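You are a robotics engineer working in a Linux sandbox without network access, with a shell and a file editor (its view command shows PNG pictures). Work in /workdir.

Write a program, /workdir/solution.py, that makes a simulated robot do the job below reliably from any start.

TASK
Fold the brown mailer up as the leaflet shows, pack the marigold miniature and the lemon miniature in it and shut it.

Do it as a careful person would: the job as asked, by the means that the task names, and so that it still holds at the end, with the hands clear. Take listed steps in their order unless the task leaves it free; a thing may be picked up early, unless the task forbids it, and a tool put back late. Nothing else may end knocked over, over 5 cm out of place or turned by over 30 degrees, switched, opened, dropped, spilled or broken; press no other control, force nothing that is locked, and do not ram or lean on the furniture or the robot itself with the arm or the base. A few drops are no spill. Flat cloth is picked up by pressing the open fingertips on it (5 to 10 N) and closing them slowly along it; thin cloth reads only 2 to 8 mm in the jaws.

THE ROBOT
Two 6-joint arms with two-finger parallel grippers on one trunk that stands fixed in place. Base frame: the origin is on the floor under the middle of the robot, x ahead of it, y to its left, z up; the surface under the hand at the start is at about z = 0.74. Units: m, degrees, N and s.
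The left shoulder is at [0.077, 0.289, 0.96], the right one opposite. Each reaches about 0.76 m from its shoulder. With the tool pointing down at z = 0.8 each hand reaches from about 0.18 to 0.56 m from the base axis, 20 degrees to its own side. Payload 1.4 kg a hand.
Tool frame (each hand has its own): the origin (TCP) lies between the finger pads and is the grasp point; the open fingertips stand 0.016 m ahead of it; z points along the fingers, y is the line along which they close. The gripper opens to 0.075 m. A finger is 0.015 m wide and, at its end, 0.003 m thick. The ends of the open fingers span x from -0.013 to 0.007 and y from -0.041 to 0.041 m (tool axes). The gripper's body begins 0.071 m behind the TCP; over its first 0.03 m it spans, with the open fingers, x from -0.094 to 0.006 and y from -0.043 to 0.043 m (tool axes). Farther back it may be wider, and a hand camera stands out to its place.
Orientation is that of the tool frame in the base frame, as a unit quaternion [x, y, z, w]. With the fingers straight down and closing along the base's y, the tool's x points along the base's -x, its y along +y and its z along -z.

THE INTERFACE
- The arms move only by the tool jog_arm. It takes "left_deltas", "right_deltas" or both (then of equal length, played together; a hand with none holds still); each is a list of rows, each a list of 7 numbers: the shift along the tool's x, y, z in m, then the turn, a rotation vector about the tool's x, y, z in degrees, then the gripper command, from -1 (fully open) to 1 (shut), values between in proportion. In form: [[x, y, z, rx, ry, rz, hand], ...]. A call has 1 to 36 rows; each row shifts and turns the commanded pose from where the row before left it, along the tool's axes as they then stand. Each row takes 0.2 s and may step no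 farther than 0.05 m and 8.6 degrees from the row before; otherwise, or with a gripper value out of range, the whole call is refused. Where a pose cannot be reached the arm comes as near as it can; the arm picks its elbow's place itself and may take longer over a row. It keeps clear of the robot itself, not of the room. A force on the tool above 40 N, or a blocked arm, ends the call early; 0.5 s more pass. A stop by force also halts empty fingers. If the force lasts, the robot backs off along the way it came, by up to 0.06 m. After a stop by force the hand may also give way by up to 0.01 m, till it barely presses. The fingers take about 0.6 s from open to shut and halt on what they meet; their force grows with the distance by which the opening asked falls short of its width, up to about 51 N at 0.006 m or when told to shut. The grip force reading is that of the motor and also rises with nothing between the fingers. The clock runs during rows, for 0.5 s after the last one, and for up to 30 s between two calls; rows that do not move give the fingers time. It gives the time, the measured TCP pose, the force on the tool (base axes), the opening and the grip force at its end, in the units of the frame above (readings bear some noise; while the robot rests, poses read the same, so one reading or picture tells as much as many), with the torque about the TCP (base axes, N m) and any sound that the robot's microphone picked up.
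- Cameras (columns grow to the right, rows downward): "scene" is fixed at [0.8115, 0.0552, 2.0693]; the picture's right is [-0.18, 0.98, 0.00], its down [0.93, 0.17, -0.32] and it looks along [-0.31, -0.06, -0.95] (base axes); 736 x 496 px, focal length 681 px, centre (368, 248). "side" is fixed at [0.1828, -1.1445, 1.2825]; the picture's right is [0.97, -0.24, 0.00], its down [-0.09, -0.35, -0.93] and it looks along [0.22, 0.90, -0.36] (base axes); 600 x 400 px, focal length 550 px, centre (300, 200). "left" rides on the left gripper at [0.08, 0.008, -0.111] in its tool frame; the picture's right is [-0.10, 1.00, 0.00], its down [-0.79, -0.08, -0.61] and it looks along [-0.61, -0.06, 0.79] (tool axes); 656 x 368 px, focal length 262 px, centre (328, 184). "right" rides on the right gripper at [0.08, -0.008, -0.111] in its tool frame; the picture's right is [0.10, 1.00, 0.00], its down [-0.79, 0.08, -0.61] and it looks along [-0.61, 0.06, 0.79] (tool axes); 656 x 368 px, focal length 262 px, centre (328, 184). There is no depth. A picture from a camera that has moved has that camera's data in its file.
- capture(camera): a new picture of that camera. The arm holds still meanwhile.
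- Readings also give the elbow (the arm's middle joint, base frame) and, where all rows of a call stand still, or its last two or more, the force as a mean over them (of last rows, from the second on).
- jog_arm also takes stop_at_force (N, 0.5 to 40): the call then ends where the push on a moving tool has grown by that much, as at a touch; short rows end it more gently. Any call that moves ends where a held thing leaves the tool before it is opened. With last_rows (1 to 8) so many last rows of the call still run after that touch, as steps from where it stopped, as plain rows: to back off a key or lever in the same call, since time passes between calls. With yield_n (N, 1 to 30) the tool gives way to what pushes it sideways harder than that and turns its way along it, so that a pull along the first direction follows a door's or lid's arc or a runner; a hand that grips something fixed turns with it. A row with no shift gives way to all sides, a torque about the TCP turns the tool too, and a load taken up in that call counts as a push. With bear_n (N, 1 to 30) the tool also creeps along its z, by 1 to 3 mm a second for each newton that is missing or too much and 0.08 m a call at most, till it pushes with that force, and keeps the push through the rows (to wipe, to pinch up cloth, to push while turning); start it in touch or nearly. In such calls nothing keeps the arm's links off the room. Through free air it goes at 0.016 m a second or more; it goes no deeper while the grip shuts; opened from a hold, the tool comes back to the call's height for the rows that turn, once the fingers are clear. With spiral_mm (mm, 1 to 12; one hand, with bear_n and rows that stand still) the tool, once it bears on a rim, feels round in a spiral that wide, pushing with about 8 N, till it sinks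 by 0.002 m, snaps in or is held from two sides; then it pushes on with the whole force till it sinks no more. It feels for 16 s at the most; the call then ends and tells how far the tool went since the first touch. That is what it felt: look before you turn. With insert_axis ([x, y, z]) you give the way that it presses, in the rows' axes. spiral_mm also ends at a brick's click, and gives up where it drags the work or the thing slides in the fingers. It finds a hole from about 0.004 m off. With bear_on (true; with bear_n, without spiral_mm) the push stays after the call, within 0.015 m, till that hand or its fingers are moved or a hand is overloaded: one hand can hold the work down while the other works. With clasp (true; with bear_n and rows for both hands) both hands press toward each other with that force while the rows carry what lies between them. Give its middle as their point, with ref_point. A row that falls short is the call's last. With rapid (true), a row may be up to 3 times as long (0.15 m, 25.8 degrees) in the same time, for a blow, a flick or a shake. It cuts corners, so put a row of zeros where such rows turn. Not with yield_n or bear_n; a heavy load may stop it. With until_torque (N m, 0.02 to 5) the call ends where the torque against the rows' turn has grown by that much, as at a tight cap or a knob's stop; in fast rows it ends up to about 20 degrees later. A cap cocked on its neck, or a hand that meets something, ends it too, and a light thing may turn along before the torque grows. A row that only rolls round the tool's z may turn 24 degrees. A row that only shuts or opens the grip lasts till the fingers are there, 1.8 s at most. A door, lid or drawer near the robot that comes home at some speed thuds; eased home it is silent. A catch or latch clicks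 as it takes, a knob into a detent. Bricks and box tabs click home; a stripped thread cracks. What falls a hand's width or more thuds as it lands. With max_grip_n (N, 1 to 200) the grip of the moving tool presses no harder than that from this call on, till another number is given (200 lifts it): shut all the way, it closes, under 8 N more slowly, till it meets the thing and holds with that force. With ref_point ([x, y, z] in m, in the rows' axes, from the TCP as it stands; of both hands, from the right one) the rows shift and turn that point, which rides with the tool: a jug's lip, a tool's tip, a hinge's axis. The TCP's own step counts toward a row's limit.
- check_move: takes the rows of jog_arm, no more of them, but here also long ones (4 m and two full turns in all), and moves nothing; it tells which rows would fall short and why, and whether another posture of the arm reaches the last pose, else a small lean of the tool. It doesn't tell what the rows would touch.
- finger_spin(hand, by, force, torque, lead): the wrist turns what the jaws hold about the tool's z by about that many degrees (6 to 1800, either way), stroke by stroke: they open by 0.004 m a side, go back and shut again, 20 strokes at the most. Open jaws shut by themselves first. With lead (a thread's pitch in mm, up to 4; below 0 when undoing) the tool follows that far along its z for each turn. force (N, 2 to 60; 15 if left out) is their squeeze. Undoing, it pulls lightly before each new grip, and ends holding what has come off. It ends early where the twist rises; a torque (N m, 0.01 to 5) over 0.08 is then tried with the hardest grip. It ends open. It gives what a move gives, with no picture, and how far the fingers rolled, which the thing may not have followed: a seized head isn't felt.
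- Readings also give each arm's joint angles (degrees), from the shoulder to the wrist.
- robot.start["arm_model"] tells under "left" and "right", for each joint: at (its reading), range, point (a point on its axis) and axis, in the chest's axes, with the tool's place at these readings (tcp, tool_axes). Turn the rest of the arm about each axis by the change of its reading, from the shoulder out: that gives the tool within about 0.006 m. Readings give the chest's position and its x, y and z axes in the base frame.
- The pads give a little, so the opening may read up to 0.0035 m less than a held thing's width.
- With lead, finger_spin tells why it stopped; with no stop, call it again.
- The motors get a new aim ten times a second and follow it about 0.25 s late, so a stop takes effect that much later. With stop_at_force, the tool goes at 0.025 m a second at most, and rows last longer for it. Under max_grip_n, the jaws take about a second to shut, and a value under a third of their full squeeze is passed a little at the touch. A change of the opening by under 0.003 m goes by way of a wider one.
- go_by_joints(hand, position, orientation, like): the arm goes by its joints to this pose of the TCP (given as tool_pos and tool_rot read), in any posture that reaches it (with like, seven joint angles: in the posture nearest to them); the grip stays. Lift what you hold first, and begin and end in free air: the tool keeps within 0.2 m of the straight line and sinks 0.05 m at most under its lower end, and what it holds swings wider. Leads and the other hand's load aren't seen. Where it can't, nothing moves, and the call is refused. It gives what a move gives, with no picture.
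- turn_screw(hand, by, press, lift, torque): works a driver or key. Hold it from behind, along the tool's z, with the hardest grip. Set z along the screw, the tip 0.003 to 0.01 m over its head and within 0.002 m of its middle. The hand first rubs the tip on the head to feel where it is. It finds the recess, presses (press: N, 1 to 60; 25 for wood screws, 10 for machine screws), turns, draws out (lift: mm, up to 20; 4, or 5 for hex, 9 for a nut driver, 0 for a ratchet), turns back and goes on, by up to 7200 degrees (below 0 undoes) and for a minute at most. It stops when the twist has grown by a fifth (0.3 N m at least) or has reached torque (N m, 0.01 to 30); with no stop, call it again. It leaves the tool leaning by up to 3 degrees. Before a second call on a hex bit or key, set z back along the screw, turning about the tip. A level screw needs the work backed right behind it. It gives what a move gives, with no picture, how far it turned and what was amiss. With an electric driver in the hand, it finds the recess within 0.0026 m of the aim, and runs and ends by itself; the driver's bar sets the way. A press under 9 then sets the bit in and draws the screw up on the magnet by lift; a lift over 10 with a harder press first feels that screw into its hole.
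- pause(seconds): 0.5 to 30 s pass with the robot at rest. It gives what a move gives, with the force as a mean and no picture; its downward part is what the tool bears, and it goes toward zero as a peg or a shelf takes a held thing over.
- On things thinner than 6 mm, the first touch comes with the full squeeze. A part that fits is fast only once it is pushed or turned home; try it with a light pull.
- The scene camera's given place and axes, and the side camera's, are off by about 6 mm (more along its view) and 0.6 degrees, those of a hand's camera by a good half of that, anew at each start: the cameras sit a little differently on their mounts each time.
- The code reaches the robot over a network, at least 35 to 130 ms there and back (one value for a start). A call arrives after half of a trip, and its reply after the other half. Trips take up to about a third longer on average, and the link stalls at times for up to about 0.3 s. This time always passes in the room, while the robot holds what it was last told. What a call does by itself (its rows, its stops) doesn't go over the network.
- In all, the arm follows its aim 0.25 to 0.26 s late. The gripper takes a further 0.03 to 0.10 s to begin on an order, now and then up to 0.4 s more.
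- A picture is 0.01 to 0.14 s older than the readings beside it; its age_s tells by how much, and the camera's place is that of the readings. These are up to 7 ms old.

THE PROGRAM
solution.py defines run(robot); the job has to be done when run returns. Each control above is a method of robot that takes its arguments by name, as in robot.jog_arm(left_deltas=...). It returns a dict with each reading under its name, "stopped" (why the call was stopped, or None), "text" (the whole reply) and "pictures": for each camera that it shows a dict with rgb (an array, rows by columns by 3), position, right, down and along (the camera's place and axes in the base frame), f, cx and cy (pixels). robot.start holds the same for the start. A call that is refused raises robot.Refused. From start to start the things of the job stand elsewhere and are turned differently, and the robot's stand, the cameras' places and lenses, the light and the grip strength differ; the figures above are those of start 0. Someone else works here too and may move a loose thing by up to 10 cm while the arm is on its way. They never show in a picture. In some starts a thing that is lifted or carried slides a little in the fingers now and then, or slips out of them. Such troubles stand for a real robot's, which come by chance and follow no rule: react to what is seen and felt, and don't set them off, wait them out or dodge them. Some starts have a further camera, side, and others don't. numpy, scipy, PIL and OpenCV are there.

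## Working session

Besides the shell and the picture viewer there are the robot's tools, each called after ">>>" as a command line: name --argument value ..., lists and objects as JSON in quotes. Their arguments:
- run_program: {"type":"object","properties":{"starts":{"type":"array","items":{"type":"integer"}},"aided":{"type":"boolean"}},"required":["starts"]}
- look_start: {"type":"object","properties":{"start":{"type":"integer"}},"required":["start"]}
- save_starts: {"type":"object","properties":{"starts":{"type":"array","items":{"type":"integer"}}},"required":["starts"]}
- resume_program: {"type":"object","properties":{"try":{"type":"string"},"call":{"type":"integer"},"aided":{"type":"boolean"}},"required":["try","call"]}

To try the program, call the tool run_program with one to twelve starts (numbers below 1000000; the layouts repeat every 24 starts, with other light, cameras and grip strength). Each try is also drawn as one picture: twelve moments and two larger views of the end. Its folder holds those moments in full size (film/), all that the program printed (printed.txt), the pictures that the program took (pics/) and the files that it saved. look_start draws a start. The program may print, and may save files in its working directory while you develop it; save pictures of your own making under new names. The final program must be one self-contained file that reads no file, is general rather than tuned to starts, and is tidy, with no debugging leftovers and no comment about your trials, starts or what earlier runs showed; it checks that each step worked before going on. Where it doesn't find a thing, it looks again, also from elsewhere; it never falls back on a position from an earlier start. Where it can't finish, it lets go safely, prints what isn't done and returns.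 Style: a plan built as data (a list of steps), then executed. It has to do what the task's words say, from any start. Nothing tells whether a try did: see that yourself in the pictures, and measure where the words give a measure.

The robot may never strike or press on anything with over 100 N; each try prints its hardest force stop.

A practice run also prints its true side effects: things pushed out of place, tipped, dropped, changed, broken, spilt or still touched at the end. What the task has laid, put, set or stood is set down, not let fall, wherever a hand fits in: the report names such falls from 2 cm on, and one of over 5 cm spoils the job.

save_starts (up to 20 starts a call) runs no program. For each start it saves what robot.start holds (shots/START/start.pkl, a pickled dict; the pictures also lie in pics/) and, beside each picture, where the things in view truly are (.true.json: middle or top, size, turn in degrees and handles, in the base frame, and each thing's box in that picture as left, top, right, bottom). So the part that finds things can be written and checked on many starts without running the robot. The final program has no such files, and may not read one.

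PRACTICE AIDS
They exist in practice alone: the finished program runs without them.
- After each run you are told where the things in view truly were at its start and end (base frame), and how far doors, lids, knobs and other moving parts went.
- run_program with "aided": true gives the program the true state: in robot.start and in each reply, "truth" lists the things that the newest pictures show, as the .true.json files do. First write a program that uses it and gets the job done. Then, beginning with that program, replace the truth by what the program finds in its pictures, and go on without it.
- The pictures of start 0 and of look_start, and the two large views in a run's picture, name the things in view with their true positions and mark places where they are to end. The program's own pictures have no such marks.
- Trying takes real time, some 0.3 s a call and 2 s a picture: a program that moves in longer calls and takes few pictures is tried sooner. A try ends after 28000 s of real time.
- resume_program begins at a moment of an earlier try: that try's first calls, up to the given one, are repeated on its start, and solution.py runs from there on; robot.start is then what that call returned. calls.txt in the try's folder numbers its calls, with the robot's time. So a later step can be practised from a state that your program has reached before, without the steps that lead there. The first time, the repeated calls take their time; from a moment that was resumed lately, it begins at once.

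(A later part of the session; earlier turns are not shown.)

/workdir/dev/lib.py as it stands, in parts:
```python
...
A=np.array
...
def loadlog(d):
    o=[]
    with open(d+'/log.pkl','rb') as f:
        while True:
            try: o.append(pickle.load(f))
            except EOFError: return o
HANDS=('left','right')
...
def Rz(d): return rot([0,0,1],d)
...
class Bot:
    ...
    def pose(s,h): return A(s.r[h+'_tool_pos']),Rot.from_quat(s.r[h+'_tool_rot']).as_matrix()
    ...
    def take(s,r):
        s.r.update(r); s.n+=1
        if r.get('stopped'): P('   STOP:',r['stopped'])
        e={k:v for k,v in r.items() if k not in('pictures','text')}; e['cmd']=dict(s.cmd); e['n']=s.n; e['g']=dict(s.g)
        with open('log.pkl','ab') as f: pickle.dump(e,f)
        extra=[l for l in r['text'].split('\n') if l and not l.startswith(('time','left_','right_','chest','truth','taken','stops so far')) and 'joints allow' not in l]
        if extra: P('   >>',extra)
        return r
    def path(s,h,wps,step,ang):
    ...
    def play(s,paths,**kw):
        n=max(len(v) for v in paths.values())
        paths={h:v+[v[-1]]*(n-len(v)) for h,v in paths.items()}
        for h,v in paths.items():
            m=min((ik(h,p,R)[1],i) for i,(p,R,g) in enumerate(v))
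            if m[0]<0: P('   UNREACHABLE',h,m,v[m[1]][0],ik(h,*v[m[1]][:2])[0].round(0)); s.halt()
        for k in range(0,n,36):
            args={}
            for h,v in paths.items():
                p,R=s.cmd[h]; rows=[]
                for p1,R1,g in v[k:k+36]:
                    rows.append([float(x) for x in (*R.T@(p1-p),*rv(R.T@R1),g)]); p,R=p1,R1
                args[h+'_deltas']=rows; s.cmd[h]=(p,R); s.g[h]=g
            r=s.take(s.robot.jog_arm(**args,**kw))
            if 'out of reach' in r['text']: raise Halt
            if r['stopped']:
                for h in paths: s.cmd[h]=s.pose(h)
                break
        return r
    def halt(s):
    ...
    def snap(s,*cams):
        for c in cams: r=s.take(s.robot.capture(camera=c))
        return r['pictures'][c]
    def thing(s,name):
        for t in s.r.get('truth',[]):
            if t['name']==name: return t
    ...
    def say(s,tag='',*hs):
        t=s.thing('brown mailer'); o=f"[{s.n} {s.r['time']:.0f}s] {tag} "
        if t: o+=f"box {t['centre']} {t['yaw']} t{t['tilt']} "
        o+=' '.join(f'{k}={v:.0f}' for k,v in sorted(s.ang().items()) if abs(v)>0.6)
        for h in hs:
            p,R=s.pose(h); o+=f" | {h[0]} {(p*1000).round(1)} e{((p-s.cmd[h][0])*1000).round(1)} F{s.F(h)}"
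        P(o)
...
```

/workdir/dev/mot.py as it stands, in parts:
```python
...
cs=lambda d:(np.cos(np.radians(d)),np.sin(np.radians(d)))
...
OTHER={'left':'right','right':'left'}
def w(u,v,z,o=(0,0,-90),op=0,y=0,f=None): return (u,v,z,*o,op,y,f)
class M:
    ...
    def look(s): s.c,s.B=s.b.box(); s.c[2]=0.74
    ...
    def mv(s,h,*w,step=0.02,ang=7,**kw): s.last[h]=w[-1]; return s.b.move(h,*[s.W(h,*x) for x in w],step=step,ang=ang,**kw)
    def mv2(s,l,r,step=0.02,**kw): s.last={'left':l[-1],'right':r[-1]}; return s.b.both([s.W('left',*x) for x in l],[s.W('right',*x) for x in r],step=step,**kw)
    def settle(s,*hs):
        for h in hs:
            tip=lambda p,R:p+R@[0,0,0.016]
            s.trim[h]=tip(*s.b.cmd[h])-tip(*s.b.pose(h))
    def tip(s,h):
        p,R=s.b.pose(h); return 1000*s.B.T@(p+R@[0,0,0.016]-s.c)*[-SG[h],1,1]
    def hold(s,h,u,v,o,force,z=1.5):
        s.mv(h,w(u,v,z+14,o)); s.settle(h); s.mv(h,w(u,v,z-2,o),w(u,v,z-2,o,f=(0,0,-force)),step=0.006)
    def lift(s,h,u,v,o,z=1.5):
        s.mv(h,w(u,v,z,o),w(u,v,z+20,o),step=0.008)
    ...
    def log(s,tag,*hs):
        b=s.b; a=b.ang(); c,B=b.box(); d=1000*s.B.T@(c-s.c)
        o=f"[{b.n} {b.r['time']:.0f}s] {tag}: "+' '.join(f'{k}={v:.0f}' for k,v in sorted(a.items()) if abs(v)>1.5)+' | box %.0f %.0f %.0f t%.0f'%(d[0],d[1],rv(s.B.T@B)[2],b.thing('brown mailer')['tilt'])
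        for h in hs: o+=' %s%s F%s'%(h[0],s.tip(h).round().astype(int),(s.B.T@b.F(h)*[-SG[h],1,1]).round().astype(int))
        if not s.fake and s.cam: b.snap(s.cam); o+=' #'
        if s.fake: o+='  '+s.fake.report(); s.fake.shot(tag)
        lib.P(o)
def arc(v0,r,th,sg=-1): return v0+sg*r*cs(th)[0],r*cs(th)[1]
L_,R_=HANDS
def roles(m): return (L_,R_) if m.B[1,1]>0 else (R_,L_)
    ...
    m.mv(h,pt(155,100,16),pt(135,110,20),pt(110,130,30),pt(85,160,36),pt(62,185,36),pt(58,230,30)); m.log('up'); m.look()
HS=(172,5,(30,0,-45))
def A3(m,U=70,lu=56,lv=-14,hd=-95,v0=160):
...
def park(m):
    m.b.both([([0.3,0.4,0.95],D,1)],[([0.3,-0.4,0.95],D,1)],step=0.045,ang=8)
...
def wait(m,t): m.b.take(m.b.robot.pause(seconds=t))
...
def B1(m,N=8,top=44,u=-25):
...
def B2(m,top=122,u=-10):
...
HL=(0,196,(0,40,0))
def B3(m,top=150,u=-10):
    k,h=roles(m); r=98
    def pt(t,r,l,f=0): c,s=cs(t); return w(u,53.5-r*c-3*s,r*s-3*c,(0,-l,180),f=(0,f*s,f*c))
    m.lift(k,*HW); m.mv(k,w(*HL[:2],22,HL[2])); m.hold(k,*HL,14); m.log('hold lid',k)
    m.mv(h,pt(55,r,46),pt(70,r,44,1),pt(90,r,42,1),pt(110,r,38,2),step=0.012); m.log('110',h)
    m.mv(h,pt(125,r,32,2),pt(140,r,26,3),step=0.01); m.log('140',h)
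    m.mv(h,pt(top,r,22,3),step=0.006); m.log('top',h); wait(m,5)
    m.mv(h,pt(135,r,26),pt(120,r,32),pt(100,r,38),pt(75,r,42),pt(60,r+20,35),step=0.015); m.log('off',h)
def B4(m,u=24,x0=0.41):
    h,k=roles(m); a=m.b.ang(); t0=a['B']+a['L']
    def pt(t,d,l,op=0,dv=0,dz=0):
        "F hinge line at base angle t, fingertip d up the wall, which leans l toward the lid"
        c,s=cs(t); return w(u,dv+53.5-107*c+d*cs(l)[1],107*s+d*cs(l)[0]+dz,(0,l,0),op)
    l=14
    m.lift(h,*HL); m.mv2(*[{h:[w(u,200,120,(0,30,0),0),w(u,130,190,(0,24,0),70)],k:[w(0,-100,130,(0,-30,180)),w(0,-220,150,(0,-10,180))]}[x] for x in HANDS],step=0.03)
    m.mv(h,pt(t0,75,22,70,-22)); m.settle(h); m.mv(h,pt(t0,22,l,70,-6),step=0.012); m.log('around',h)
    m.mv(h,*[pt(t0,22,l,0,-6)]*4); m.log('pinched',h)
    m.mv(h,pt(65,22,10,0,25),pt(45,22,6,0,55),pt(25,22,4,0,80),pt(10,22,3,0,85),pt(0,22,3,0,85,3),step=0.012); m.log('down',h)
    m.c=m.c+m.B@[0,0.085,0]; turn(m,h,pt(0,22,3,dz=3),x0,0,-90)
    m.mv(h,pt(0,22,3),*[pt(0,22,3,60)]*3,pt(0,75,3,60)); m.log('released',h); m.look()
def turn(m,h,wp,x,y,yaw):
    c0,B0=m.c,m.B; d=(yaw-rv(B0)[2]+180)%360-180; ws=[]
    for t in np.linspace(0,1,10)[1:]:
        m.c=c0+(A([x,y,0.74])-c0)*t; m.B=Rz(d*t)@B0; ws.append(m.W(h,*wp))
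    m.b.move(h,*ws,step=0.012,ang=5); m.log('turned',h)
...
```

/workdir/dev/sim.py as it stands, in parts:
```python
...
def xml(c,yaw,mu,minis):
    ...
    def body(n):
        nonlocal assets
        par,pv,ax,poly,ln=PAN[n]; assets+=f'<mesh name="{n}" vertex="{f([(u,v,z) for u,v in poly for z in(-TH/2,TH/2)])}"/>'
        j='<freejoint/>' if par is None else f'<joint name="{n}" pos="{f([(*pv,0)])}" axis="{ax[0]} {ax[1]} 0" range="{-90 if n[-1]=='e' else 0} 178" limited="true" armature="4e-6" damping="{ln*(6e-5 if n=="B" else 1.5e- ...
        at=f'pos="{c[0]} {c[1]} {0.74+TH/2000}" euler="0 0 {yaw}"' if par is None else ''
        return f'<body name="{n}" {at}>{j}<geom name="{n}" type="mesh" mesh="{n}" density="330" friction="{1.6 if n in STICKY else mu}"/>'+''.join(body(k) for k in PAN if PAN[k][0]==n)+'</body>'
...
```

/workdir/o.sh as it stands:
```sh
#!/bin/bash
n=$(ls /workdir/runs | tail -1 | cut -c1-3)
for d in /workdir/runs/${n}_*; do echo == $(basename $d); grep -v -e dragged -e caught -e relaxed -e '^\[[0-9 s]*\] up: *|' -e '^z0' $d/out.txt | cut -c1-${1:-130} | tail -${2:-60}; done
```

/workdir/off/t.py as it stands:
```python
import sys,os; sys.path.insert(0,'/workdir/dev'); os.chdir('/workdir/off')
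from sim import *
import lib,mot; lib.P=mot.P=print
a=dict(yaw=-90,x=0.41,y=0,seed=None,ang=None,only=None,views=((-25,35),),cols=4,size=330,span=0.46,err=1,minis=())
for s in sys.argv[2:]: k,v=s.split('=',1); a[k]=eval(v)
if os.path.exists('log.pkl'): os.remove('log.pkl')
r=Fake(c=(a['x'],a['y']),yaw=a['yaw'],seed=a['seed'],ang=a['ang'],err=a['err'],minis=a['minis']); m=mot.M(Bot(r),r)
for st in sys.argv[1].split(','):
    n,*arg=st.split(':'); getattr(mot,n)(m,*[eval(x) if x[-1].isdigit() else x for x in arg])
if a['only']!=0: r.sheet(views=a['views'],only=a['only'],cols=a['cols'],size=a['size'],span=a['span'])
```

```bash
cd /workdir; ./o.sh 200
```

```text
== 035_start4
S0 0 [-0.064 -0.019  0.   ] 48.0
S0 1 [-0.006 -0.01   0.   ] 1.0
[13 28s] flat box [0.396, 0.0, 0.741] -1.0 t0 
[16 34s] hold wall:  | box 1 -2 0 t0 l[ 3 87  6] F[-4  2 20]
[19 38s] edge:  | box 0 0 0 t0 r[ -23 -108    1] F[-3 -9  5]
[20 43s] top: B=38 F=9 | box -0 11 0 t38 r[-22 -69 107] F[ 0 -6  1]
[22 49s] off: B=12 | box -0 1 0 t12 r[ -23 -142   65] F[1 0 1]
[24 54s] 55: B=56 F=4 | box -0 25 -1 t56 r[ -5 -17 104] F[ 1 -1 -4]
[25 57s] 100: B=101 F=3 | box -0 65 -1 t101 r[ -5  79 131] F[-7 -6  0]
[26 58s] top: B=123 F=3 | box 1 84 -1 t123 r[ -6 127 116] F[-6 -5 -1] l[ 4 90  6] F[ 1  3 20]
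[28 67s] off: B=76 | box 0 42 -1 t76 r[ -8 -22  93] F[-1  2  3]
[32 74s] hold lid: B=66 | box -1 33 -1 t67 l[  0 195   1] F[ 1  0 18]
[33 77s] 110: B=108 L=5 | box 1 76 -1 t113 r[-6 92 99] F[-6 -6  1]
[34 78s] 140: B=138 L=7 | box 0 98 -1 t145 r[ -5 136  70] F[-7 -8  2]
[35 80s] top: B=140 L=16 lbe=-2 rbe=-2 | box 1 105 -1 t157 r[ -4 148  60] F[-8 -9  4]
[37 88s] off: B=82 L=4 | box 0 50 -1 t86 r[ -9  -1 102] F[-1  1 -4]
[41 96s] around: B=71 L=4 | box -1 34 -1 t68 l[ 27  20 145] F[ 4 -3 13]
[42 97s] pinched: B=71 F=11 L=3 | box -1 38 -1 t71 l[ 19  43 128] F[-1  0  0]
[43 100s] down: B=67 F=13 L=3 | box 0 38 1 t25 l[22 33 26] F[0 2 2]
[44 104s] turned: B=70 F=13 L=4 | box -30 -12 90 t0 l[ 22 -50  21] F[ 2 -1 -2]
[45 107s] released: B=70 F=13 L=4 | box -30 -12 90 t0 l[ 21 -45  70] F[ 0  1 -2]
[47 110s] end box [0.36, 0.15, 0.741] -23.0 t0 B=66 F=13 L=3
```

```bash
cd /workdir; python - <<'E'
import sys; sys.path.insert(0,'dev')
from lib import *
for e in loadlog('runs/035_start4'):
    if 37<=e['n']<=42:
        t=[x for x in e['truth'] if x['name'] in('brown mailer','brown mailer front wall','brown mailer back wall')]
        print(e['n'],round(e['time'],1),e['left_tool_pos'],e['cmd']['left'][0],e['left_opening'],e['left_ft_force'],[(x['centre'],x.get('now',x.get('tilt'))) for x in t])
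E
ls runs/035_start4/film
```

```text
37 88.5 [0.401, 0.2035, 0.7535] [0.4084 0.2218 0.7301] 0.0 [-0.1, 1.0, 16.8] [([0.398, 0.048, 0.798], 86), ([0.398, 0.043, 0.878], 1.1), ([0.399, 0.079, 0.743], 81.9)]
38 90.5 [0.4036, 0.2049, 0.7689] [0.4021 0.2061 0.77  ] 0.0 [-0.4, 0.7, -3.8] [([0.398, 0.043, 0.794], 81), ([0.397, 0.031, 0.873], 1.1), ([0.399, 0.079, 0.741], 80.6)]
39 92.7 [0.3782, 0.1365, 0.9394] [0.3769 0.1367 0.9409] 0.07 [0.9, -0.8, -3.5] [([0.398, 0.043, 0.794], 81), ([0.397, 0.031, 0.873], 1.1), ([0.399, 0.079, 0.741], 80.6)]
40 94.1 [0.3728, 0.0579, 0.9297] [0.3755 0.0582 0.9274] 0.07 [-6.4, 2.5, -1.1] [([0.398, 0.043, 0.794], 81), ([0.397, 0.031, 0.873], 1.1), ([0.399, 0.079, 0.741], 80.6)]
41 95.5 [0.3708, 0.0243, 0.8997] [0.3768 0.0479 0.8812] 0.0708 [-4.3, -2.5, 13.2] [([0.397, 0.032, 0.791], 68), ([0.396, 0.003, 0.865], 1.1), ([0.399, 0.079, 0.742], 70.9)]
42 97.3 [0.3784, 0.0451, 0.8833] [0.3768 0.0479 0.8812] 0.0 [0.9, -0.5, 0.5] [([0.397, 0.036, 0.792], 71), ([0.397, 0.015, 0.869], 11.2), ([0.399, 0.08, 0.741], 71.3)]
00_0s.png
01_8s.png
02_16s.png
03_27s.png
04_43s.png
05_57s.png
06_64s.png
07_77s.png
08_90s.png
09_105s.png
10_110s.png
11_110s.png
```

View /workdir/runs/035_start4/film.png

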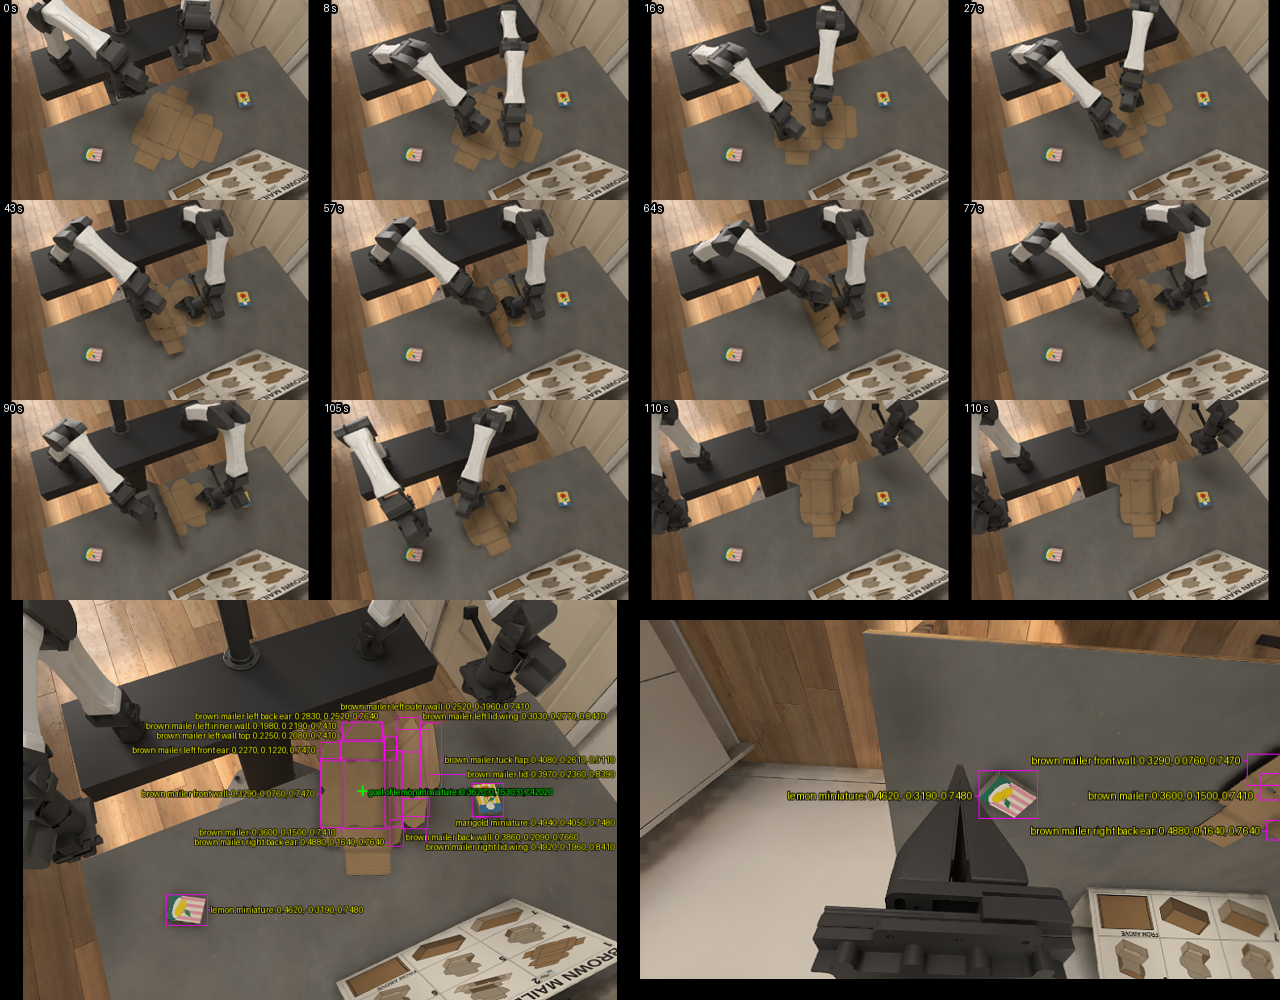

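```bash
cd /workdir; python - <<'E'
s=open('dev/mot.py').read()
a=s.index("def B4(m"); b=s.index("def turn(")
s=s[:a]+'''def B4(m,u=24,x0=0.41):
    h,k=roles(m)
    def pt(t,d,l,op=0,dv=0,dz=0):
        "F hinge line at base angle t, fingertip d up the wall, which leans l toward the lid"
        c,s=cs(t); return w(u,dv+53.5-107*c+d*cs(l)[1],107*s+d*cs(l)[0]+dz,(0,l,0),op)
    def on(r,l,op): c,s=cs(t0); return w(u,53.5-r*c,r*s,(0,l,0),op)
    m.lift(h,*HL); m.mv2(*[{h:[w(u,200,120,(0,30,0),0),w(u,130,195,(0,26,0),75)],k:[w(0,-100,130,(0,-30,180)),w(0,-220,150,(0,-10,180))]}[x] for x in HANDS],step=0.03)
    t0=m.b.thing('brown mailer')['tilt']
    m.mv(h,on(190,24,75)); m.settle(h); m.mv(h,on(160,20,75),on(128,14,75),step=0.012); m.log('around',h)
    m.mv(h,*[on(128,14,0)]*4); m.log('pinched',h)
    m.mv(h,pt(65,22,10,0,25),pt(45,22,6,0,55),pt(25,22,4,0,80),pt(10,22,3,0,85),pt(0,22,3,0,85,3),step=0.012); m.log('down',h)
    m.c=m.c+m.B@[0,0.085,0]; turn(m,h,pt(0,22,3,dz=3),x0,0,-90)
    m.mv(h,pt(0,22,3),*[pt(0,22,3,75)]*3,w(u,-65,75,(0,0,0),75)); m.log('released',h); m.look()
'''+s[b:]
open('dev/mot.py','w').write(s)
E
cat > solution.py <<'E'
import sys; sys.path.insert(0,'/workdir/dev')
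from mot import *
@guard
def run(robot):
    b=Bot(robot,('035_start4',37)); m=M(b); m.c=A([0.397,-0.002,0.74]); m.B=Rz(-1.5)
    B4(m); park(m); b.snap('scene'); b.say('end')
E
```

```text
(no output)
```

>>> resume_program --try "035_start4" --call 37 --aided true

```text
start 4: the program ran to its end; ended at 110 s after 10 calls; force stops 2, the hardest at 51 N; side effects: mailer is still touched; mailer front is still touched; mailer left inner is still touched; picture: runs/036_start4/film.png
truly, at the start (base frame, m): brown mailer middle [0.454, 0.009, 0.741], turned -48.0 degrees; marigold miniature middle [0.494, 0.405, 0.748], turned 73.0 degrees; brown mailer inside top [0.457, 0.012, 0.742], turned -48.0 degrees; lemon miniature middle [0.462, -0.319, 0.748], turned -31.0 degrees; brown mailer front wall middle [0.394, -0.045, 0.741], turned to 0.0 degrees (shut 90.0, open 0.0); brown mailer left front ear middle [0.32, 0.038, 0.741], turned to -0.0 degrees (shut 90.0, open 0.0); brown mailer right front ear middle [0.47, -0.127, 0.741], turned to -0.0 degrees (shut 90.0, open 0.0); brown mailer left inner wall middle [0.335, 0.139, 0.741], turned to 0.0 degrees (shut 90.0, open 0.0); brown mailer left wall top middle [0.354, 0.118, 0.741], turned to 0.0 degrees (shut 90.0, open 0.0); brown mailer left outer wall middle [0.374, 0.096, 0.741], turned to -0.0 degrees (shut 90.0, open 0.0); brown mailer left back ear middle [0.437, 0.145, 0.741], turned to 0.0 degrees (shut 90.0, open 0.0); brown mailer right outer wall middle [0.533, -0.078, 0.741], turned to -0.0 degrees (shut 90.0, open 0.0); brown mailer right wall top middle [0.553, -0.1, 0.741], turned to 0.0 degrees (shut 90.0, open 0.0); brown mailer right inner wall middle [0.572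, -0.121, 0.741], turned to 0.0 degrees (shut 90.0, open 0.0); brown mailer back wall middle [0.513, 0.063, 0.741], turned to -0.0 degrees (shut 90.0, open 0.0); brown mailer left lid wing middle [0.504, 0.193, 0.741], turned to 0.0 degrees (shut 90.0, open 0.0)
truly, at the end (base frame, m): brown mailer middle [0.334, 0.359, 0.901], turned -3.0 degrees; marigold miniature middle [0.504, 0.428, 0.748], turned 49.0 degrees; brown mailer inside top [0.334, 0.357, 0.897], turned -3.0 degrees; lemon miniature middle [0.462, -0.319, 0.748], turned -31.0 degrees; brown mailer front wall middle [0.331, 0.397, 0.964], turned to -47.5 degrees (shut 90.0, open 0.0); brown mailer left front ear middle [0.22, 0.404, 0.955], turned to 1.0 degrees (shut 90.0, open 0.0); brown mailer left outer wall middle [0.217, 0.366, 0.891], turned to 2.0 degrees (shut 90.0, open 0.0); brown mailer back wall middle [0.337, 0.336, 0.842], turned to 83.2 degrees (shut 90.0, open 0.0); brown mailer right front ear middle [0.443, 0.391, 0.971], turned to 1.2 degrees (shut 90.0, open 0.0); brown mailer left wall top middle [0.188, 0.37, 0.887], turned to 38.2 degrees (shut 90.0, open 0.0); brown mailer right outer wall middle [0.451, 0.352, 0.909], turned to 0.2 degrees (shut 90.0, open 0.0); brown mailer left back ear middle [0.226, 0.341, 0.835], turned to -0.9 degrees (shut 90.0, open 0.0); brown mailer left inner wall middle [0.174, 0.387, 0.869], turned to 15.8 degrees (shut 90.0, open 0.0); brown mailer lid middle [0.344, 0.398, 0.795], turned to 23.2 degrees (shut 90.0, open 0.0); brown mailer left lid wing middle [0.242, 0.405, 0.786], turned to 0.5 degrees (shut 90.0, open 0.0); brown mailer right wall top middle [0.481, 0.35, 0.912], turned to -0.0 degrees (shut 90.0, open 0.0)
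truly, parts that move: brown mailer front wall turns from 90 (shut) to 0 (open) degrees: 0 at the start, -47.5 to 9.3 on the way, -47.5 at the end; brown mailer left front ear turns from 90 (shut) to 0 (open) degrees: -0 at the start, -0 to 1.1 on the way, 1 at the end; brown mailer right front ear turns from 90 (shut) to 0 (open) degrees: -0 at the start, -0 to 1.3 on the way, 1.2 at the end; brown mailer left inner wall turns from 90 (shut) to 0 (open) degrees: 0 at the start, 0 to 15.8 on the way, 15.8 at the end; brown mailer left wall top turns from 90 (shut) to 0 (open) degrees: 0 at the start, 0 to 38.2 on the way, 38.2 at the end; brown mailer left outer wall turns from 90 (shut) to 0 (open) degrees: -0 at the start, -0.4 to 2 on the way, 2 at the end; brown mailer left back ear turns from 90 (shut) to 0 (open) degrees: 0 at the start, -2.5 to 1.3 on the way, -0.9 at the end; brown mailer right outer wall turns from 90 (shut) to 0 (open) degrees: -0 at the start, -0.7 to 0.6 on the way, 0.2 at the end
```

```bash
cd /workdir; ./o.sh 200
```

```text
== 036_start4
[41 96s] around: B=81 L=4 | box -0 45 -0 t81 l[ 22  33 126] F[ 7  5 -1]
[42 98s] pinched: B=92 F=3 L=5 | box 2 41 -3 t97 l[ 20  33 125] F[6 4 0]
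   STOP: stopped in row 6 (left hand): the force on the tool passed its limit at 49 N (the readings are from after the stop); the commanded pose is now the measured one
   >> ['stopped in row 6 (left hand): the force on the tool passed its limit at 49 N (the readings are from after the stop); the commanded pose is now the measured one']
[43 100s] down: B=96 L=4 | box 2 39 -3 t96 l[ 20  29 117] F[1 3 9]
   STOP: stopped in row 5 (left hand): the force on the tool passed its limit at 51 N (the readings are from after the stop); the commanded pose is now the measured one
   >> ['stopped in row 5 (left hand): the force on the tool passed its limit at 51 N (the readings are from after the stop); the commanded pose is now the measured one']
[44 102s] turned: B=93 F=4 L=4 | box -34 -11 86 t92 l[ 22 -33 117] F[ 5 -4 12]
[45 107s] released: B=130 F=-45 L=30 | box -28 -141 1 t160 l[ 29 -65  65] F[-5  6 -1]
[47 110s] end box [0.335, 0.359, 0.901] -3.0 t136 B=83 F=-48 L=23 lbe=-1 lfe=1 li=16 lo=2 lt=37 rfe=1
```

```bash
cd /workdir
python - <<'E'
s=open('dev/mot.py').read()
s=s.replace("""    m.mv(h,pt(65,22,10,0,25),pt(45,22,6,0,55),pt(25,22,4,0,80),pt(10,22,3,0,85),pt(0,22,3,0,85,3),step=0.012); m.log('down',h)
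    m.c=m.c+m.B@[0,0.085,0]; turn(m,h,pt(0,22,3,dz=3),x0,0,-90)
""","""    m.settle(h); d=m.tip(h)[2]-106
    m.mv(h,pt(85,d,12,n=4),pt(70,d,8,n=4),pt(55,d,6,n=3),step=0.01); m.log('55',h)
    m.mv(h,pt(40,d,4,n=2),pt(25,d,3),pt(10,d,3),pt(0,d,3,dz=3),step=0.012); m.log('down',h)
    turn(m,h,pt(0,d,3,dz=3),x0,0,-90)
""").replace("m.mv(h,pt(0,22,3),*[pt(0,22,3,75)]*3","m.mv(h,pt(0,d,3,dz=1),*[pt(0,d,3,75,dz=1)]*3").replace("""def pt(t,d,l,op=0,dv=0,dz=0):
        "F hinge line at base angle t, fingertip d up the wall, which leans l toward the lid"
        c,s=cs(t); return w(u,dv+53.5-107*c+d*cs(l)[1],107*s+d*cs(l)[0]+dz,(0,l,0),op)""","""def pt(t,d,l,op=0,n=0,dz=0):
        "F hinge line at base angle t, fingertip d up the wall, which leans l toward the lid"
        c,s=cs(t); return w(u,53.5-107*c+d*cs(l)[1],107*s+d*cs(l)[0]+dz,(0,l,0),op,f=(0,n*c,-n*s))""")
open('dev/mot.py','w').write(s)
s=open('dev/lib.py').read()
s=s.replace("""                for h in paths: s.cmd[h]=s.pose(h)
                break""","""                for h in paths: s.cmd[h]=s.pose(h)
                if 'stop_at_force' not in kw: raise Halt
                break""")
s=s.replace("if l and not l.startswith(('time',","if l and not l.startswith(('stopped in','time',")
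open('dev/lib.py','w').write(s)
s=open('dev/sim.py').read()
s=s.replace('''range="{-90 if n[-1]=='e' else 0} 178"''','''range="-90 178"''')
open('dev/sim.py','w').write(s)
E
python off/t.py B1,B2,B3,B4 yaw=0 x=0.39 y=-0.01 only=0 2>&1 | cut -c1-220 | tail -7
```

```text
[26 58s] off: B=84 | box 1 48 0 t84 r[ -4  -3 101] F[-1  1 -2]  r.f:base=2 l.f:L=18 | gap75 lim(34, 'r')
[30 65s] around: B=84 | box 1 48 0 t84 l[ 24  40 128] F[1 1 1]  l.f:L=18 | gap120 lim(26, 'r')
[31 66s] pinched: B=96 F=8 | box 2 30 0 t96 l[ 22  40 127] F[0 0 1]  l.f:F=24 | gap120 lim(34, 'l')
[32 68s] 55: B=83 F=20 | box 1 -30 0 t83 l[ 23 -31 129] F[ 2 -1 22]  l.f:F=51 | gap120 lim(24, 'l')
[33 71s] down: B=83 F=91 | box 0 -2 0 t2 l[ 24 -54  26] F[0 0 2]  l.f:F=36 | gap80 lim(22, 'l')
[34 75s] turned: B=83 F=90 | box 1 5 0 t3 l[ 23 -48  25] F[0 0 1]  l.f:F=72 | gap80 lim(27, 'l')
[35 77s] released: B=84 F=50 | box 1 23 0 t0 l[ 17 -59  74] F[-2  2 -1]  l.f:F=16 | gap106 lim(32, 'l')
```

>>> resume_program --try "035_start4" --call 37 --aided true

```text
start 4: the program ran to its end; ended at 113 s after 11 calls; force stops 0; side effects: none; picture: runs/037_start4/film.png
truly, at the start (base frame, m): brown mailer middle [0.454, 0.009, 0.741], turned -48.0 degrees; marigold miniature middle [0.494, 0.405, 0.748], turned 73.0 degrees; brown mailer inside top [0.457, 0.012, 0.742], turned -48.0 degrees; lemon miniature middle [0.462, -0.319, 0.748], turned -31.0 degrees; brown mailer front wall middle [0.394, -0.045, 0.741], turned to 0.0 degrees (shut 90.0, open 0.0); brown mailer left front ear middle [0.32, 0.038, 0.741], turned to -0.0 degrees (shut 90.0, open 0.0); brown mailer right front ear middle [0.47, -0.127, 0.741], turned to -0.0 degrees (shut 90.0, open 0.0); brown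 mailer left inner wall middle [0.335, 0.139, 0.741], turned to 0.0 degrees (shut 90.0, open 0.0); brown mailer left wall top middle [0.354, 0.118, 0.741], turned to 0.0 degrees (shut 90.0, open 0.0); brown mailer left outer wall middle [0.374, 0.096, 0.741], turned to -0.0 degrees (shut 90.0, open 0.0); brown mailer left back ear middle [0.437, 0.145, 0.741], turned to 0.0 degrees (shut 90.0, open 0.0); brown mailer right outer wall middle [0.533, -0.078, 0.741], turned to -0.0 degrees (shut 90.0, open 0.0); brown mailer right wall top middle [0.553, -0.1, 0.741], turned to 0.0 degrees (shut 90.0, open 0.0); brown mailer right inner wall middle [0.572, -0.121, 0.741], turned to 0.0 degrees (shut 90.0, open 0.0); brown mailer back wall middle [0.513, 0.063, 0.741], turned to -0.0 degrees (shut 90.0, open 0.0); brown mailer left lid wing middle [0.504, 0.193, 0.741], turned to 0.0 degrees (shut 90.0, open 0.0)
truly, at the end (base frame, m): brown mailer middle [0.432, 0.018, 0.741], turned -92.0 degrees; marigold miniature middle [0.494, 0.405, 0.748], turned 73.0 degrees; brown mailer inside top [0.436, 0.018, 0.742], turned -92.0 degrees; lemon miniature middle [0.462, -0.319, 0.748], turned -31.0 degrees; brown mailer left inner wall middle [0.438, 0.194, 0.741], turned to -0.0 degrees (shut 90.0, open 0.0); brown mailer left front ear middle [0.366, 0.132, 0.76], turned to -0.0 degrees (shut 90.0, open 0.0); brown mailer left wall top middle [0.437, 0.165, 0.741], turned to -0.0 degrees (shut 90.0, open 0.0); brown mailer right inner wall middle [0.427, -0.158, 0.742], turned to 0.2 degrees (shut 90.0, open 0.0); brown mailer left outer wall middle [0.436, 0.136, 0.741], turned to 0.1 degrees (shut 90.0, open 0.0); brown mailer right wall top middle [0.428, -0.129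, 0.741], turned to 0.7 degrees (shut 90.0, open 0.0); brown mailer right front ear middle [0.359, -0.091, 0.76], turned to -0.0 degrees (shut 90.0, open 0.0); brown mailer left lid wing middle [0.52, 0.118, 0.845], turned to 0.4 degrees (shut 90.0, open 0.0); brown mailer left back ear middle [0.497, 0.128, 0.765], turned to 0.4 degrees (shut 90.0, open 0.0); brown mailer right outer wall middle [0.429, -0.1, 0.741], turned to 0.4 degrees (shut 90.0, open 0.0); brown mailer right lid wing middle [0.514, -0.087, 0.845], turned to 0.3 degrees (shut 90.0, open 0.0); brown mailer right back ear middle [0.491, -0.095, 0.765], turned to 0.2 degrees (shut 90.0, open 0.0)
truly, parts that move: brown mailer front wall turns from 90 (shut) to 0 (open) degrees: 0 at the start, 0 to 92.6 on the way, 49.1 at the end; brown mailer left front ear turns from 90 (shut) to 0 (open) degrees: -0 at the start, -0 to -0 on the way, -0 at the end; brown mailer right front ear turns from 90 (shut) to 0 (open) degrees: -0 at the start, -0 to -0 on the way, -0 at the end; brown mailer left inner wall turns from 90 (shut) to 0 (open) degrees: 0 at the start, 0 to 0 on the way, -0 at the end; brown mailer left wall top turns from 90 (shut) to 0 (open) degrees: 0 at the start, 0 to 0 on the way, -0 at the end; brown mailer left outer wall turns from 90 (shut) to 0 (open) degrees: -0 at the start, -0 to 0.7 on the way, 0.1 at the end; brown mailer left back ear turns from 90 (shut) to 0 (open) degrees: 0 at the start, -0.5 to 0.4 on the way, 0.4 at the end; brown mailer right outer wall turns from 90 (shut) to 0 (open) degrees: -0 at the start, -0.8 to 1.9 on the way, 0.4 at the end
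```

```bash
cd /workdir; ./o.sh 200
```

```text
== 037_start4
[41 96s] around: B=81 L=4 | box -0 45 -0 t81 l[ 22  34 127] F[4 4 1]
[42 98s] pinched: B=92 F=3 L=5 | box -1 41 -3 t97 l[ 22  34 126] F[1 1 1]
[43 100s] 55: B=74 F=22 L=4 | box -2 25 -3 t71 l[ 25  -7 114] F[ 4  2 12]
[44 103s] down: B=70 F=82 L=4 | box 1 23 -3 t6 l[ 26 -51  24] F[4 4 2]
[45 108s] turned: B=70 F=93 L=4 ro=2 | box -21 7 -1 t3 l[ 24 -53  20] F[-6  5 -1]
[46 110s] released: B=71 F=49 L=4 | box -18 22 -2 t0 l[ 21 -63  71] F[-5  5 -1]
[48 113s] end box [0.432, 0.018, 0.741] -92.0 t0 rt=1
```

```bash
cd /workdir
cat >> dev/mot.py <<'E'
def B5(m,top=158):
    "overfold the back wall: left hand on the left flap, right hand behind the lid"
    def pt(t,r,u,*o,f=0): c,s=cs(t); return w(u,53.5+r*c+3*s,r*s-3*c,o,f=(0,-f*s,f*c))
    m.mv2([w(230,-20,120,HS[2]),w(*HS[:2],35,HS[2])],[w(260,40,150,(30,0,-80)),w(215,125,70,(54,-6,-92))],step=0.04); m.settle(R_)
    m.hold(L_,*HS,18); m.log('hold flap',L_); m.look()
    m.mv(R_,pt(42,98,150,54,-6,-92),pt(42,98,62,54,-6,-92),step=0.015); m.log('behind',R_)
    m.mv(R_,pt(60,96,55,54,-2,-92,f=1),pt(85,92,45,50,6,-90,f=1),pt(105,88,35,42,10,-88,f=2),step=0.012); m.log('105',R_)
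    m.mv(R_,pt(122,84,30,32,10,-85,f=2),pt(140,80,30,24,8,-85,f=3),step=0.012); m.log('140',R_)
    m.mv(R_,pt(top,78,30,18,5,-85,f=4),step=0.006); m.log('top',R_); wait(m,5)
    m.mv(R_,pt(140,80,30,24,8,-85),pt(120,86,40,35,8,-85),pt(95,92,60,46,4,-88),pt(65,98,75,52,-4,-90),pt(60,100,200,52,-4,-90),step=0.012); m.log('off'); m.look()
E
python off/t.py B5 yaw=-90 x=0.41 y=0 "ang={'F':49,'B':58}" "views=((70,15),(0,60))" cols=4 size=320 span=0.55 2>&1 | cut -c1-220
```

```text
[3 6s] hold flap: B=54 F=49 | box 0 -0 0 t0 l[172   2   4] F[ 3  0 28]  l.f:li=28 | gap120 lim(15, 'l', -9, 3, 103, 73, 90, -9)
[4 8s] behind: B=62 F=49 lo=2 | box 0 0 0 t2 r[ 66 131  65] F[5 4 2]  l.f:li=28 r.f:rw=1 r.slab:rw=4 | gap120 lim(20, 'r')
[5 11s] 105: B=103 F=49 L=4 | box -0 -0 0 t2 r[36 41 83] F[ 1  5 -1]  r.slab:rw=13 r.f:rw=3 l.f:li=28 r.f:L=4 l.slab:lw=1 | gap120 lim(33, 'r')
[6 12s] 140: B=139 F=49 L=5 | box 0 -1 -0 t0 r[31 -4 54] F[-2  7  2]  r.f:L=3 l.f:li=27 | gap120 lim(33, 'r')
[7 14s] top: B=150 F=49 L=22 lbe=-5 rbe=-5 | box 0 -1 -0 t0 r[ 31 -16  33] F[-1  6  5]  r.f:L=5 l.f:li=27 | gap120 lim(37, 'r')
[9 25s] off: B=88 F=49 L=8 | box 0 -1 -0 t0  r.f:L=5 l.f:li=26 | gap120 lim(27, 'r')
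```

View /workdir/v/a.jpg

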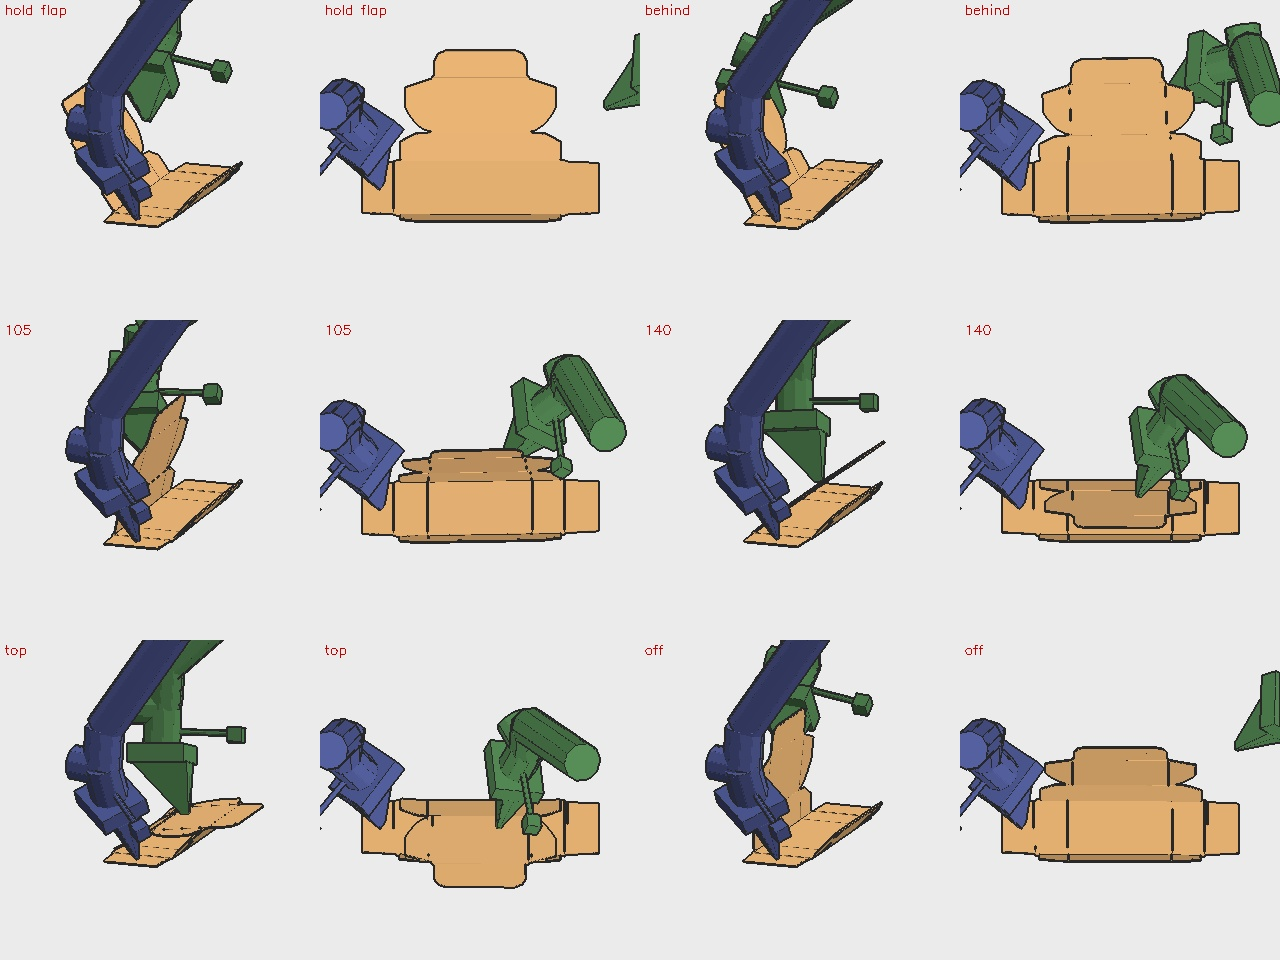

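```bash
cd /workdir; python - <<'E'
s=open('dev/mot.py').read()
s=s.replace("HS=(172,5,(30,0,-45))","HS=(176,0,(34,-4,-45))")
s+='''
def F2(m,top=152):
    u=20; o=lambda l:(8,-l,0)
    def pt(t,r,l,f=0): c,s=cs(t); return w(u,-53.5-r*c-3*s,r*s+3*max(0,-c),o(l),f=(0,f*s,f*c))
    m.mv(R_,w(220,0,130,(35,-5,-60)),w(120,-100,100,(15,-10,-15)),w(u,-115,60,o(12)),w(u,-112,24,o(14)),step=0.04); m.settle(R_)
    m.mv(R_,w(u,-92,22,o(14)),pt(60,38,14,3),pt(90,38,14,5),pt(115,38,14,5),pt(135,38,12,6),step=0.008); m.log('135',R_)
    m.mv(R_,pt(top,38,10,10),step=0.004); m.log('top',R_); wait(m,5)
    m.mv(R_,pt(135,38,12),pt(110,38,14),pt(85,40,14),pt(65,44,14),pt(65,85,10),step=0.012); m.log('off',R_); m.look()
def ear(m,h,sv,top=152,z=8,r=39):
    "sv=1: back ear, -1: front ear"
    def pt(a,lu,lv,f=0,z=z):
        c,s=cs(a); d=3+4*abs(s); return w(88.3+r*c+d*s,sv*(53.5-r*s+d*c),z,(lu,lv,205),f=(-f*s,-sv*f*c,0))
    LV={1:(8,6,-4,-12,-18,-22),-1:(-12,-12,-8,-2,2,2)}[sv]; LU=(30,30,30,28,24,22)
    As=(-25,20,60,90,120,top); arc=[pt(a,lu,lv,2*(a>0)) for a,lu,lv in zip(As,LU,LV)]
    m.mv(h,pt(-25,30,LV[0],z=75),pt(-25,30,LV[0],z=z+10),step=0.025); m.settle(h)
    m.mv(h,*arc[:4],step=0.007); m.log('90',h)
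    m.mv(h,*arc[4:],step=0.005); m.log('top',h); wait(m,4)
    m.mv(h,pt(120,24,LV[4]),pt(90,28,LV[3]),pt(65,30,LV[2]),step=0.008); m.mv(h,w(150,sv*15,75,(30,LV[2],205))); m.log('off',h)
def E1(m,h=R_):
    m.mv(h,w(130,-60,110,(20,-8,-60)),w(165,10,100,(30,0,-120)),w(165,60,85,(30,6,205)),step=0.04)
    ear(m,h,1); ear(m,h,-1)
def swap(m,h):
    "h takes over holding the flap on its side"
    k=OTHER[h]; m.mv(h,w(190,-10,70,(32,-4,-100)),w(*HS[:2],35,HS[2]),step=0.03); m.hold(h,*HS,18); m.lift(k,*HS); m.mv(k,w(190,-10,90,HS[2])); m.log('swapped',h); m.look()
'''
open('dev/mot.py','w').write(s)
E
python off/t.py B5,F2,E1,swap:right,E1:left yaw=-90 x=0.41 y=0 "ang={'F':49,'B':58}" "views=((-40,45),)" cols=4 size=320 span=0.5 "only=range(7,23)" 2>&1 | cut -c1-250
```

```text
[3 6s] hold flap: B=54 F=49 | box 0 -0 0 t0 l[176  -3   4] F[ 4 -1 30]  l.f:li=30 | gap120 lim(15, 'l', -9, 3, 103, 73, 90, -9)
[4 8s] behind: B=62 F=49 lo=2 | box 0 0 0 t2 r[ 67 131  65] F[6 4 2]  l.f:li=30 r.f:rw=1 r.slab:rw=4 | gap120 lim(20, 'r')
[5 11s] 105: B=103 F=49 L=4 | box 0 -0 0 t2 r[36 41 84] F[ 1  4 -1]  r.slab:rw=12 r.f:rw=3 l.f:li=29 r.f:L=3 | gap120 lim(33, 'r')
[6 12s] 140: B=139 F=49 L=5 | box 0 -1 -0 t0 r[31 -4 54] F[-2  7  2]  r.f:L=3 l.f:li=28 | gap120 lim(33, 'r')
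[7 14s] top: B=150 F=49 L=22 lbe=-5 rbe=-5 | box 0 -1 -0 t0 r[ 31 -16  33] F[-1  6  5]  r.f:L=5 l.f:li=28 | gap120 lim(37, 'r')
[9 25s] off: B=88 F=49 L=8 | box 1 -1 -0 t0  r.f:L=6 l.f:li=27 | gap120 lim(27, 'r')
[11 32s] 135: B=88 F=133 L=8 | box 0 3 1 t0 r[ 18 -29  27] F[ 3 -8  3]  l.f:li=26 r.f:F=6 | gap92 lim(28, 'r')
[12 34s] top: B=88 F=149 L=8 lfe=-4 rfe=-4 | box 0 4 1 t0 r[ 18 -22  20] F[ 3 -9  9]  r.f:F=11 l.f:li=25 | gap87 lim(61, 'r')
[14 41s] off: B=88 F=87 L=8 | box 0 4 1 t0 r[ 14 -86  76] F[ 0  0 -2]  r.f:F=11 l.f:li=25 | gap87 lim(53, 'r')
[17 52s] 90: B=92 F=87 L=7 rbe=78 ro=-4 rt=2 rw=11 | box -0 -1 -0 t1 r[102  19   7] F[13  4  5]  l.f:li=25 r.f:rbe=3 r.slab:rw=7 r.f:ro=7 | gap120 lim(24, 'r')
[18 54s] top: B=73 F=87 L=10 rbe=140 rw=102 | box -1 0 0 t0 r[63 31  4] F[10 -6  9]  r.slab:rw=9 r.f:rbe=3 r.f:ro=11 l.f:li=25 r.f:base=11 | gap120 lim(28, 'r')
[21 62s] off: B=81 F=87 L=8 rbe=82 rw=58 | box -1 3 1 t0 r[149  22  72] F[-1  0 -2]  r.f:base=10 r.slab:rw=2 r.f:rbe=2 l.f:li=25 | gap120 lim(29, 'r')
[23 68s] 90: B=81 F=91 L=8 rbe=82 rfe=91 rw=58 | box -1 4 1 t0 r[ 93 -10  10] F[ 2 -5  1]  l.f:li=25 r.f:rfe=3 | gap120 lim(34, 'r')
[24 70s] top: B=81 F=86 L=8 rbe=82 rfe=160 rw=58 | box -1 4 1 t0 r[ 57 -31   8] F[2 3 0]  r.f:rfe=2 l.f:li=25 r.slab:rw=0 | gap120 lim(31, 'r')
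[27 78s] off: B=81 F=87 L=8 rbe=82 rfe=93 rw=58 | box -1 3 1 t0 r[150  -8  74] F[-2 -1 -2]  r.f:rfe=2 l.f:li=25 r.slab:rw=0 | gap120 lim(32, 'r')
[32 87s] swapped: B=81 F=87 L=8 rbe=82 rfe=93 rw=58 | box -2 3 1 t0 r[175   0   5] F[ 3  0 28]  l.f:li=25 r.f:ri=29 | gap120 lim(50, 'l')
[35 97s] 90: B=91 F=87 L=6 lbe=78 lo=-4 lt=2 lw=12 rbe=82 rfe=93 rw=58 | box -0 -1 0 t1 l[102  17   7] F[14  4  7]  r.f:ri=28 l.f:lbe=2 l.slab:lw=9 l.f:lo=12 | gap120 lim(27, 'l')
[36 99s] top: B=72 F=87 L=10 lbe=138 lw=101 rbe=82 rfe=93 rw=58 | box -0 -0 0 t0 l[65 30  4] F[13 -7 14]  l.slab:lw=9 l.f:lbe=2 r.f:ri=26 l.f:lo=11 l.f:base=18 | gap120 lim(26, 'l')
[39 107s] off: B=80 F=87 L=8 lbe=82 lw=57 rbe=82 rfe=93 rw=58 | box 0 1 -1 t0 l[149  23  73] F[-1  0 -2]  l.f:base=14 l.slab:lw=2 l.f:lbe=2 r.f:ri=26 | gap120 lim(26, 'l')
[41 112s] 90: B=80 F=91 L=8 lbe=82 lfe=93 lw=57 rbe=82 rfe=93 rw=58 | box 0 2 -1 t0 l[ 93 -10  10] F[ 2 -5  1]  r.f:ri=26 l.f:lfe=1 | gap120 lim(32, 'l')
[42 115s] top: B=80 F=87 L=8 lbe=82 lfe=158 lw=57 rbe=82 rfe=93 rw=58 | box 0 2 -1 t0 l[ 56 -30   9] F[2 3 0]  l.f:lfe=2 r.f:ri=25 l.slab:lw=0 | gap120 lim(29, 'l')
[45 123s] off: B=80 F=88 L=8 lbe=82 lfe=92 lw=57 rbe=82 rfe=93 rw=58 | box 0 2 -1 t0 l[149  -8  74] F[-2 -1 -3]  l.f:lfe=1 r.f:ri=25 l.slab:lw=0 | gap120 lim(29, 'l')
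Traceback (most recent call last):
  File "/workdir/off/t.py", line 10, in <module>
    if a['only']!=0: r.sheet(views=a['views'],only=a['only'],cols=a['cols'],size=a['size'],span=a['span'])
                     ~~~~~~~^^^^^^^^^^^^^^^^^^^^^^^^^^^^^^^^^^^^^^^^^^^^^^^^^^^^^^^^^^^^^^^^^^^^^^^^^^^^^^
  File "/workdir/dev/sim.py", line 128, in sheet
    for tag,sh,c in (s.snaps if only is None else [s.snaps[i] for i in only]):
                                                   ~~~~~~~^^^
IndexError: list index out of range
```

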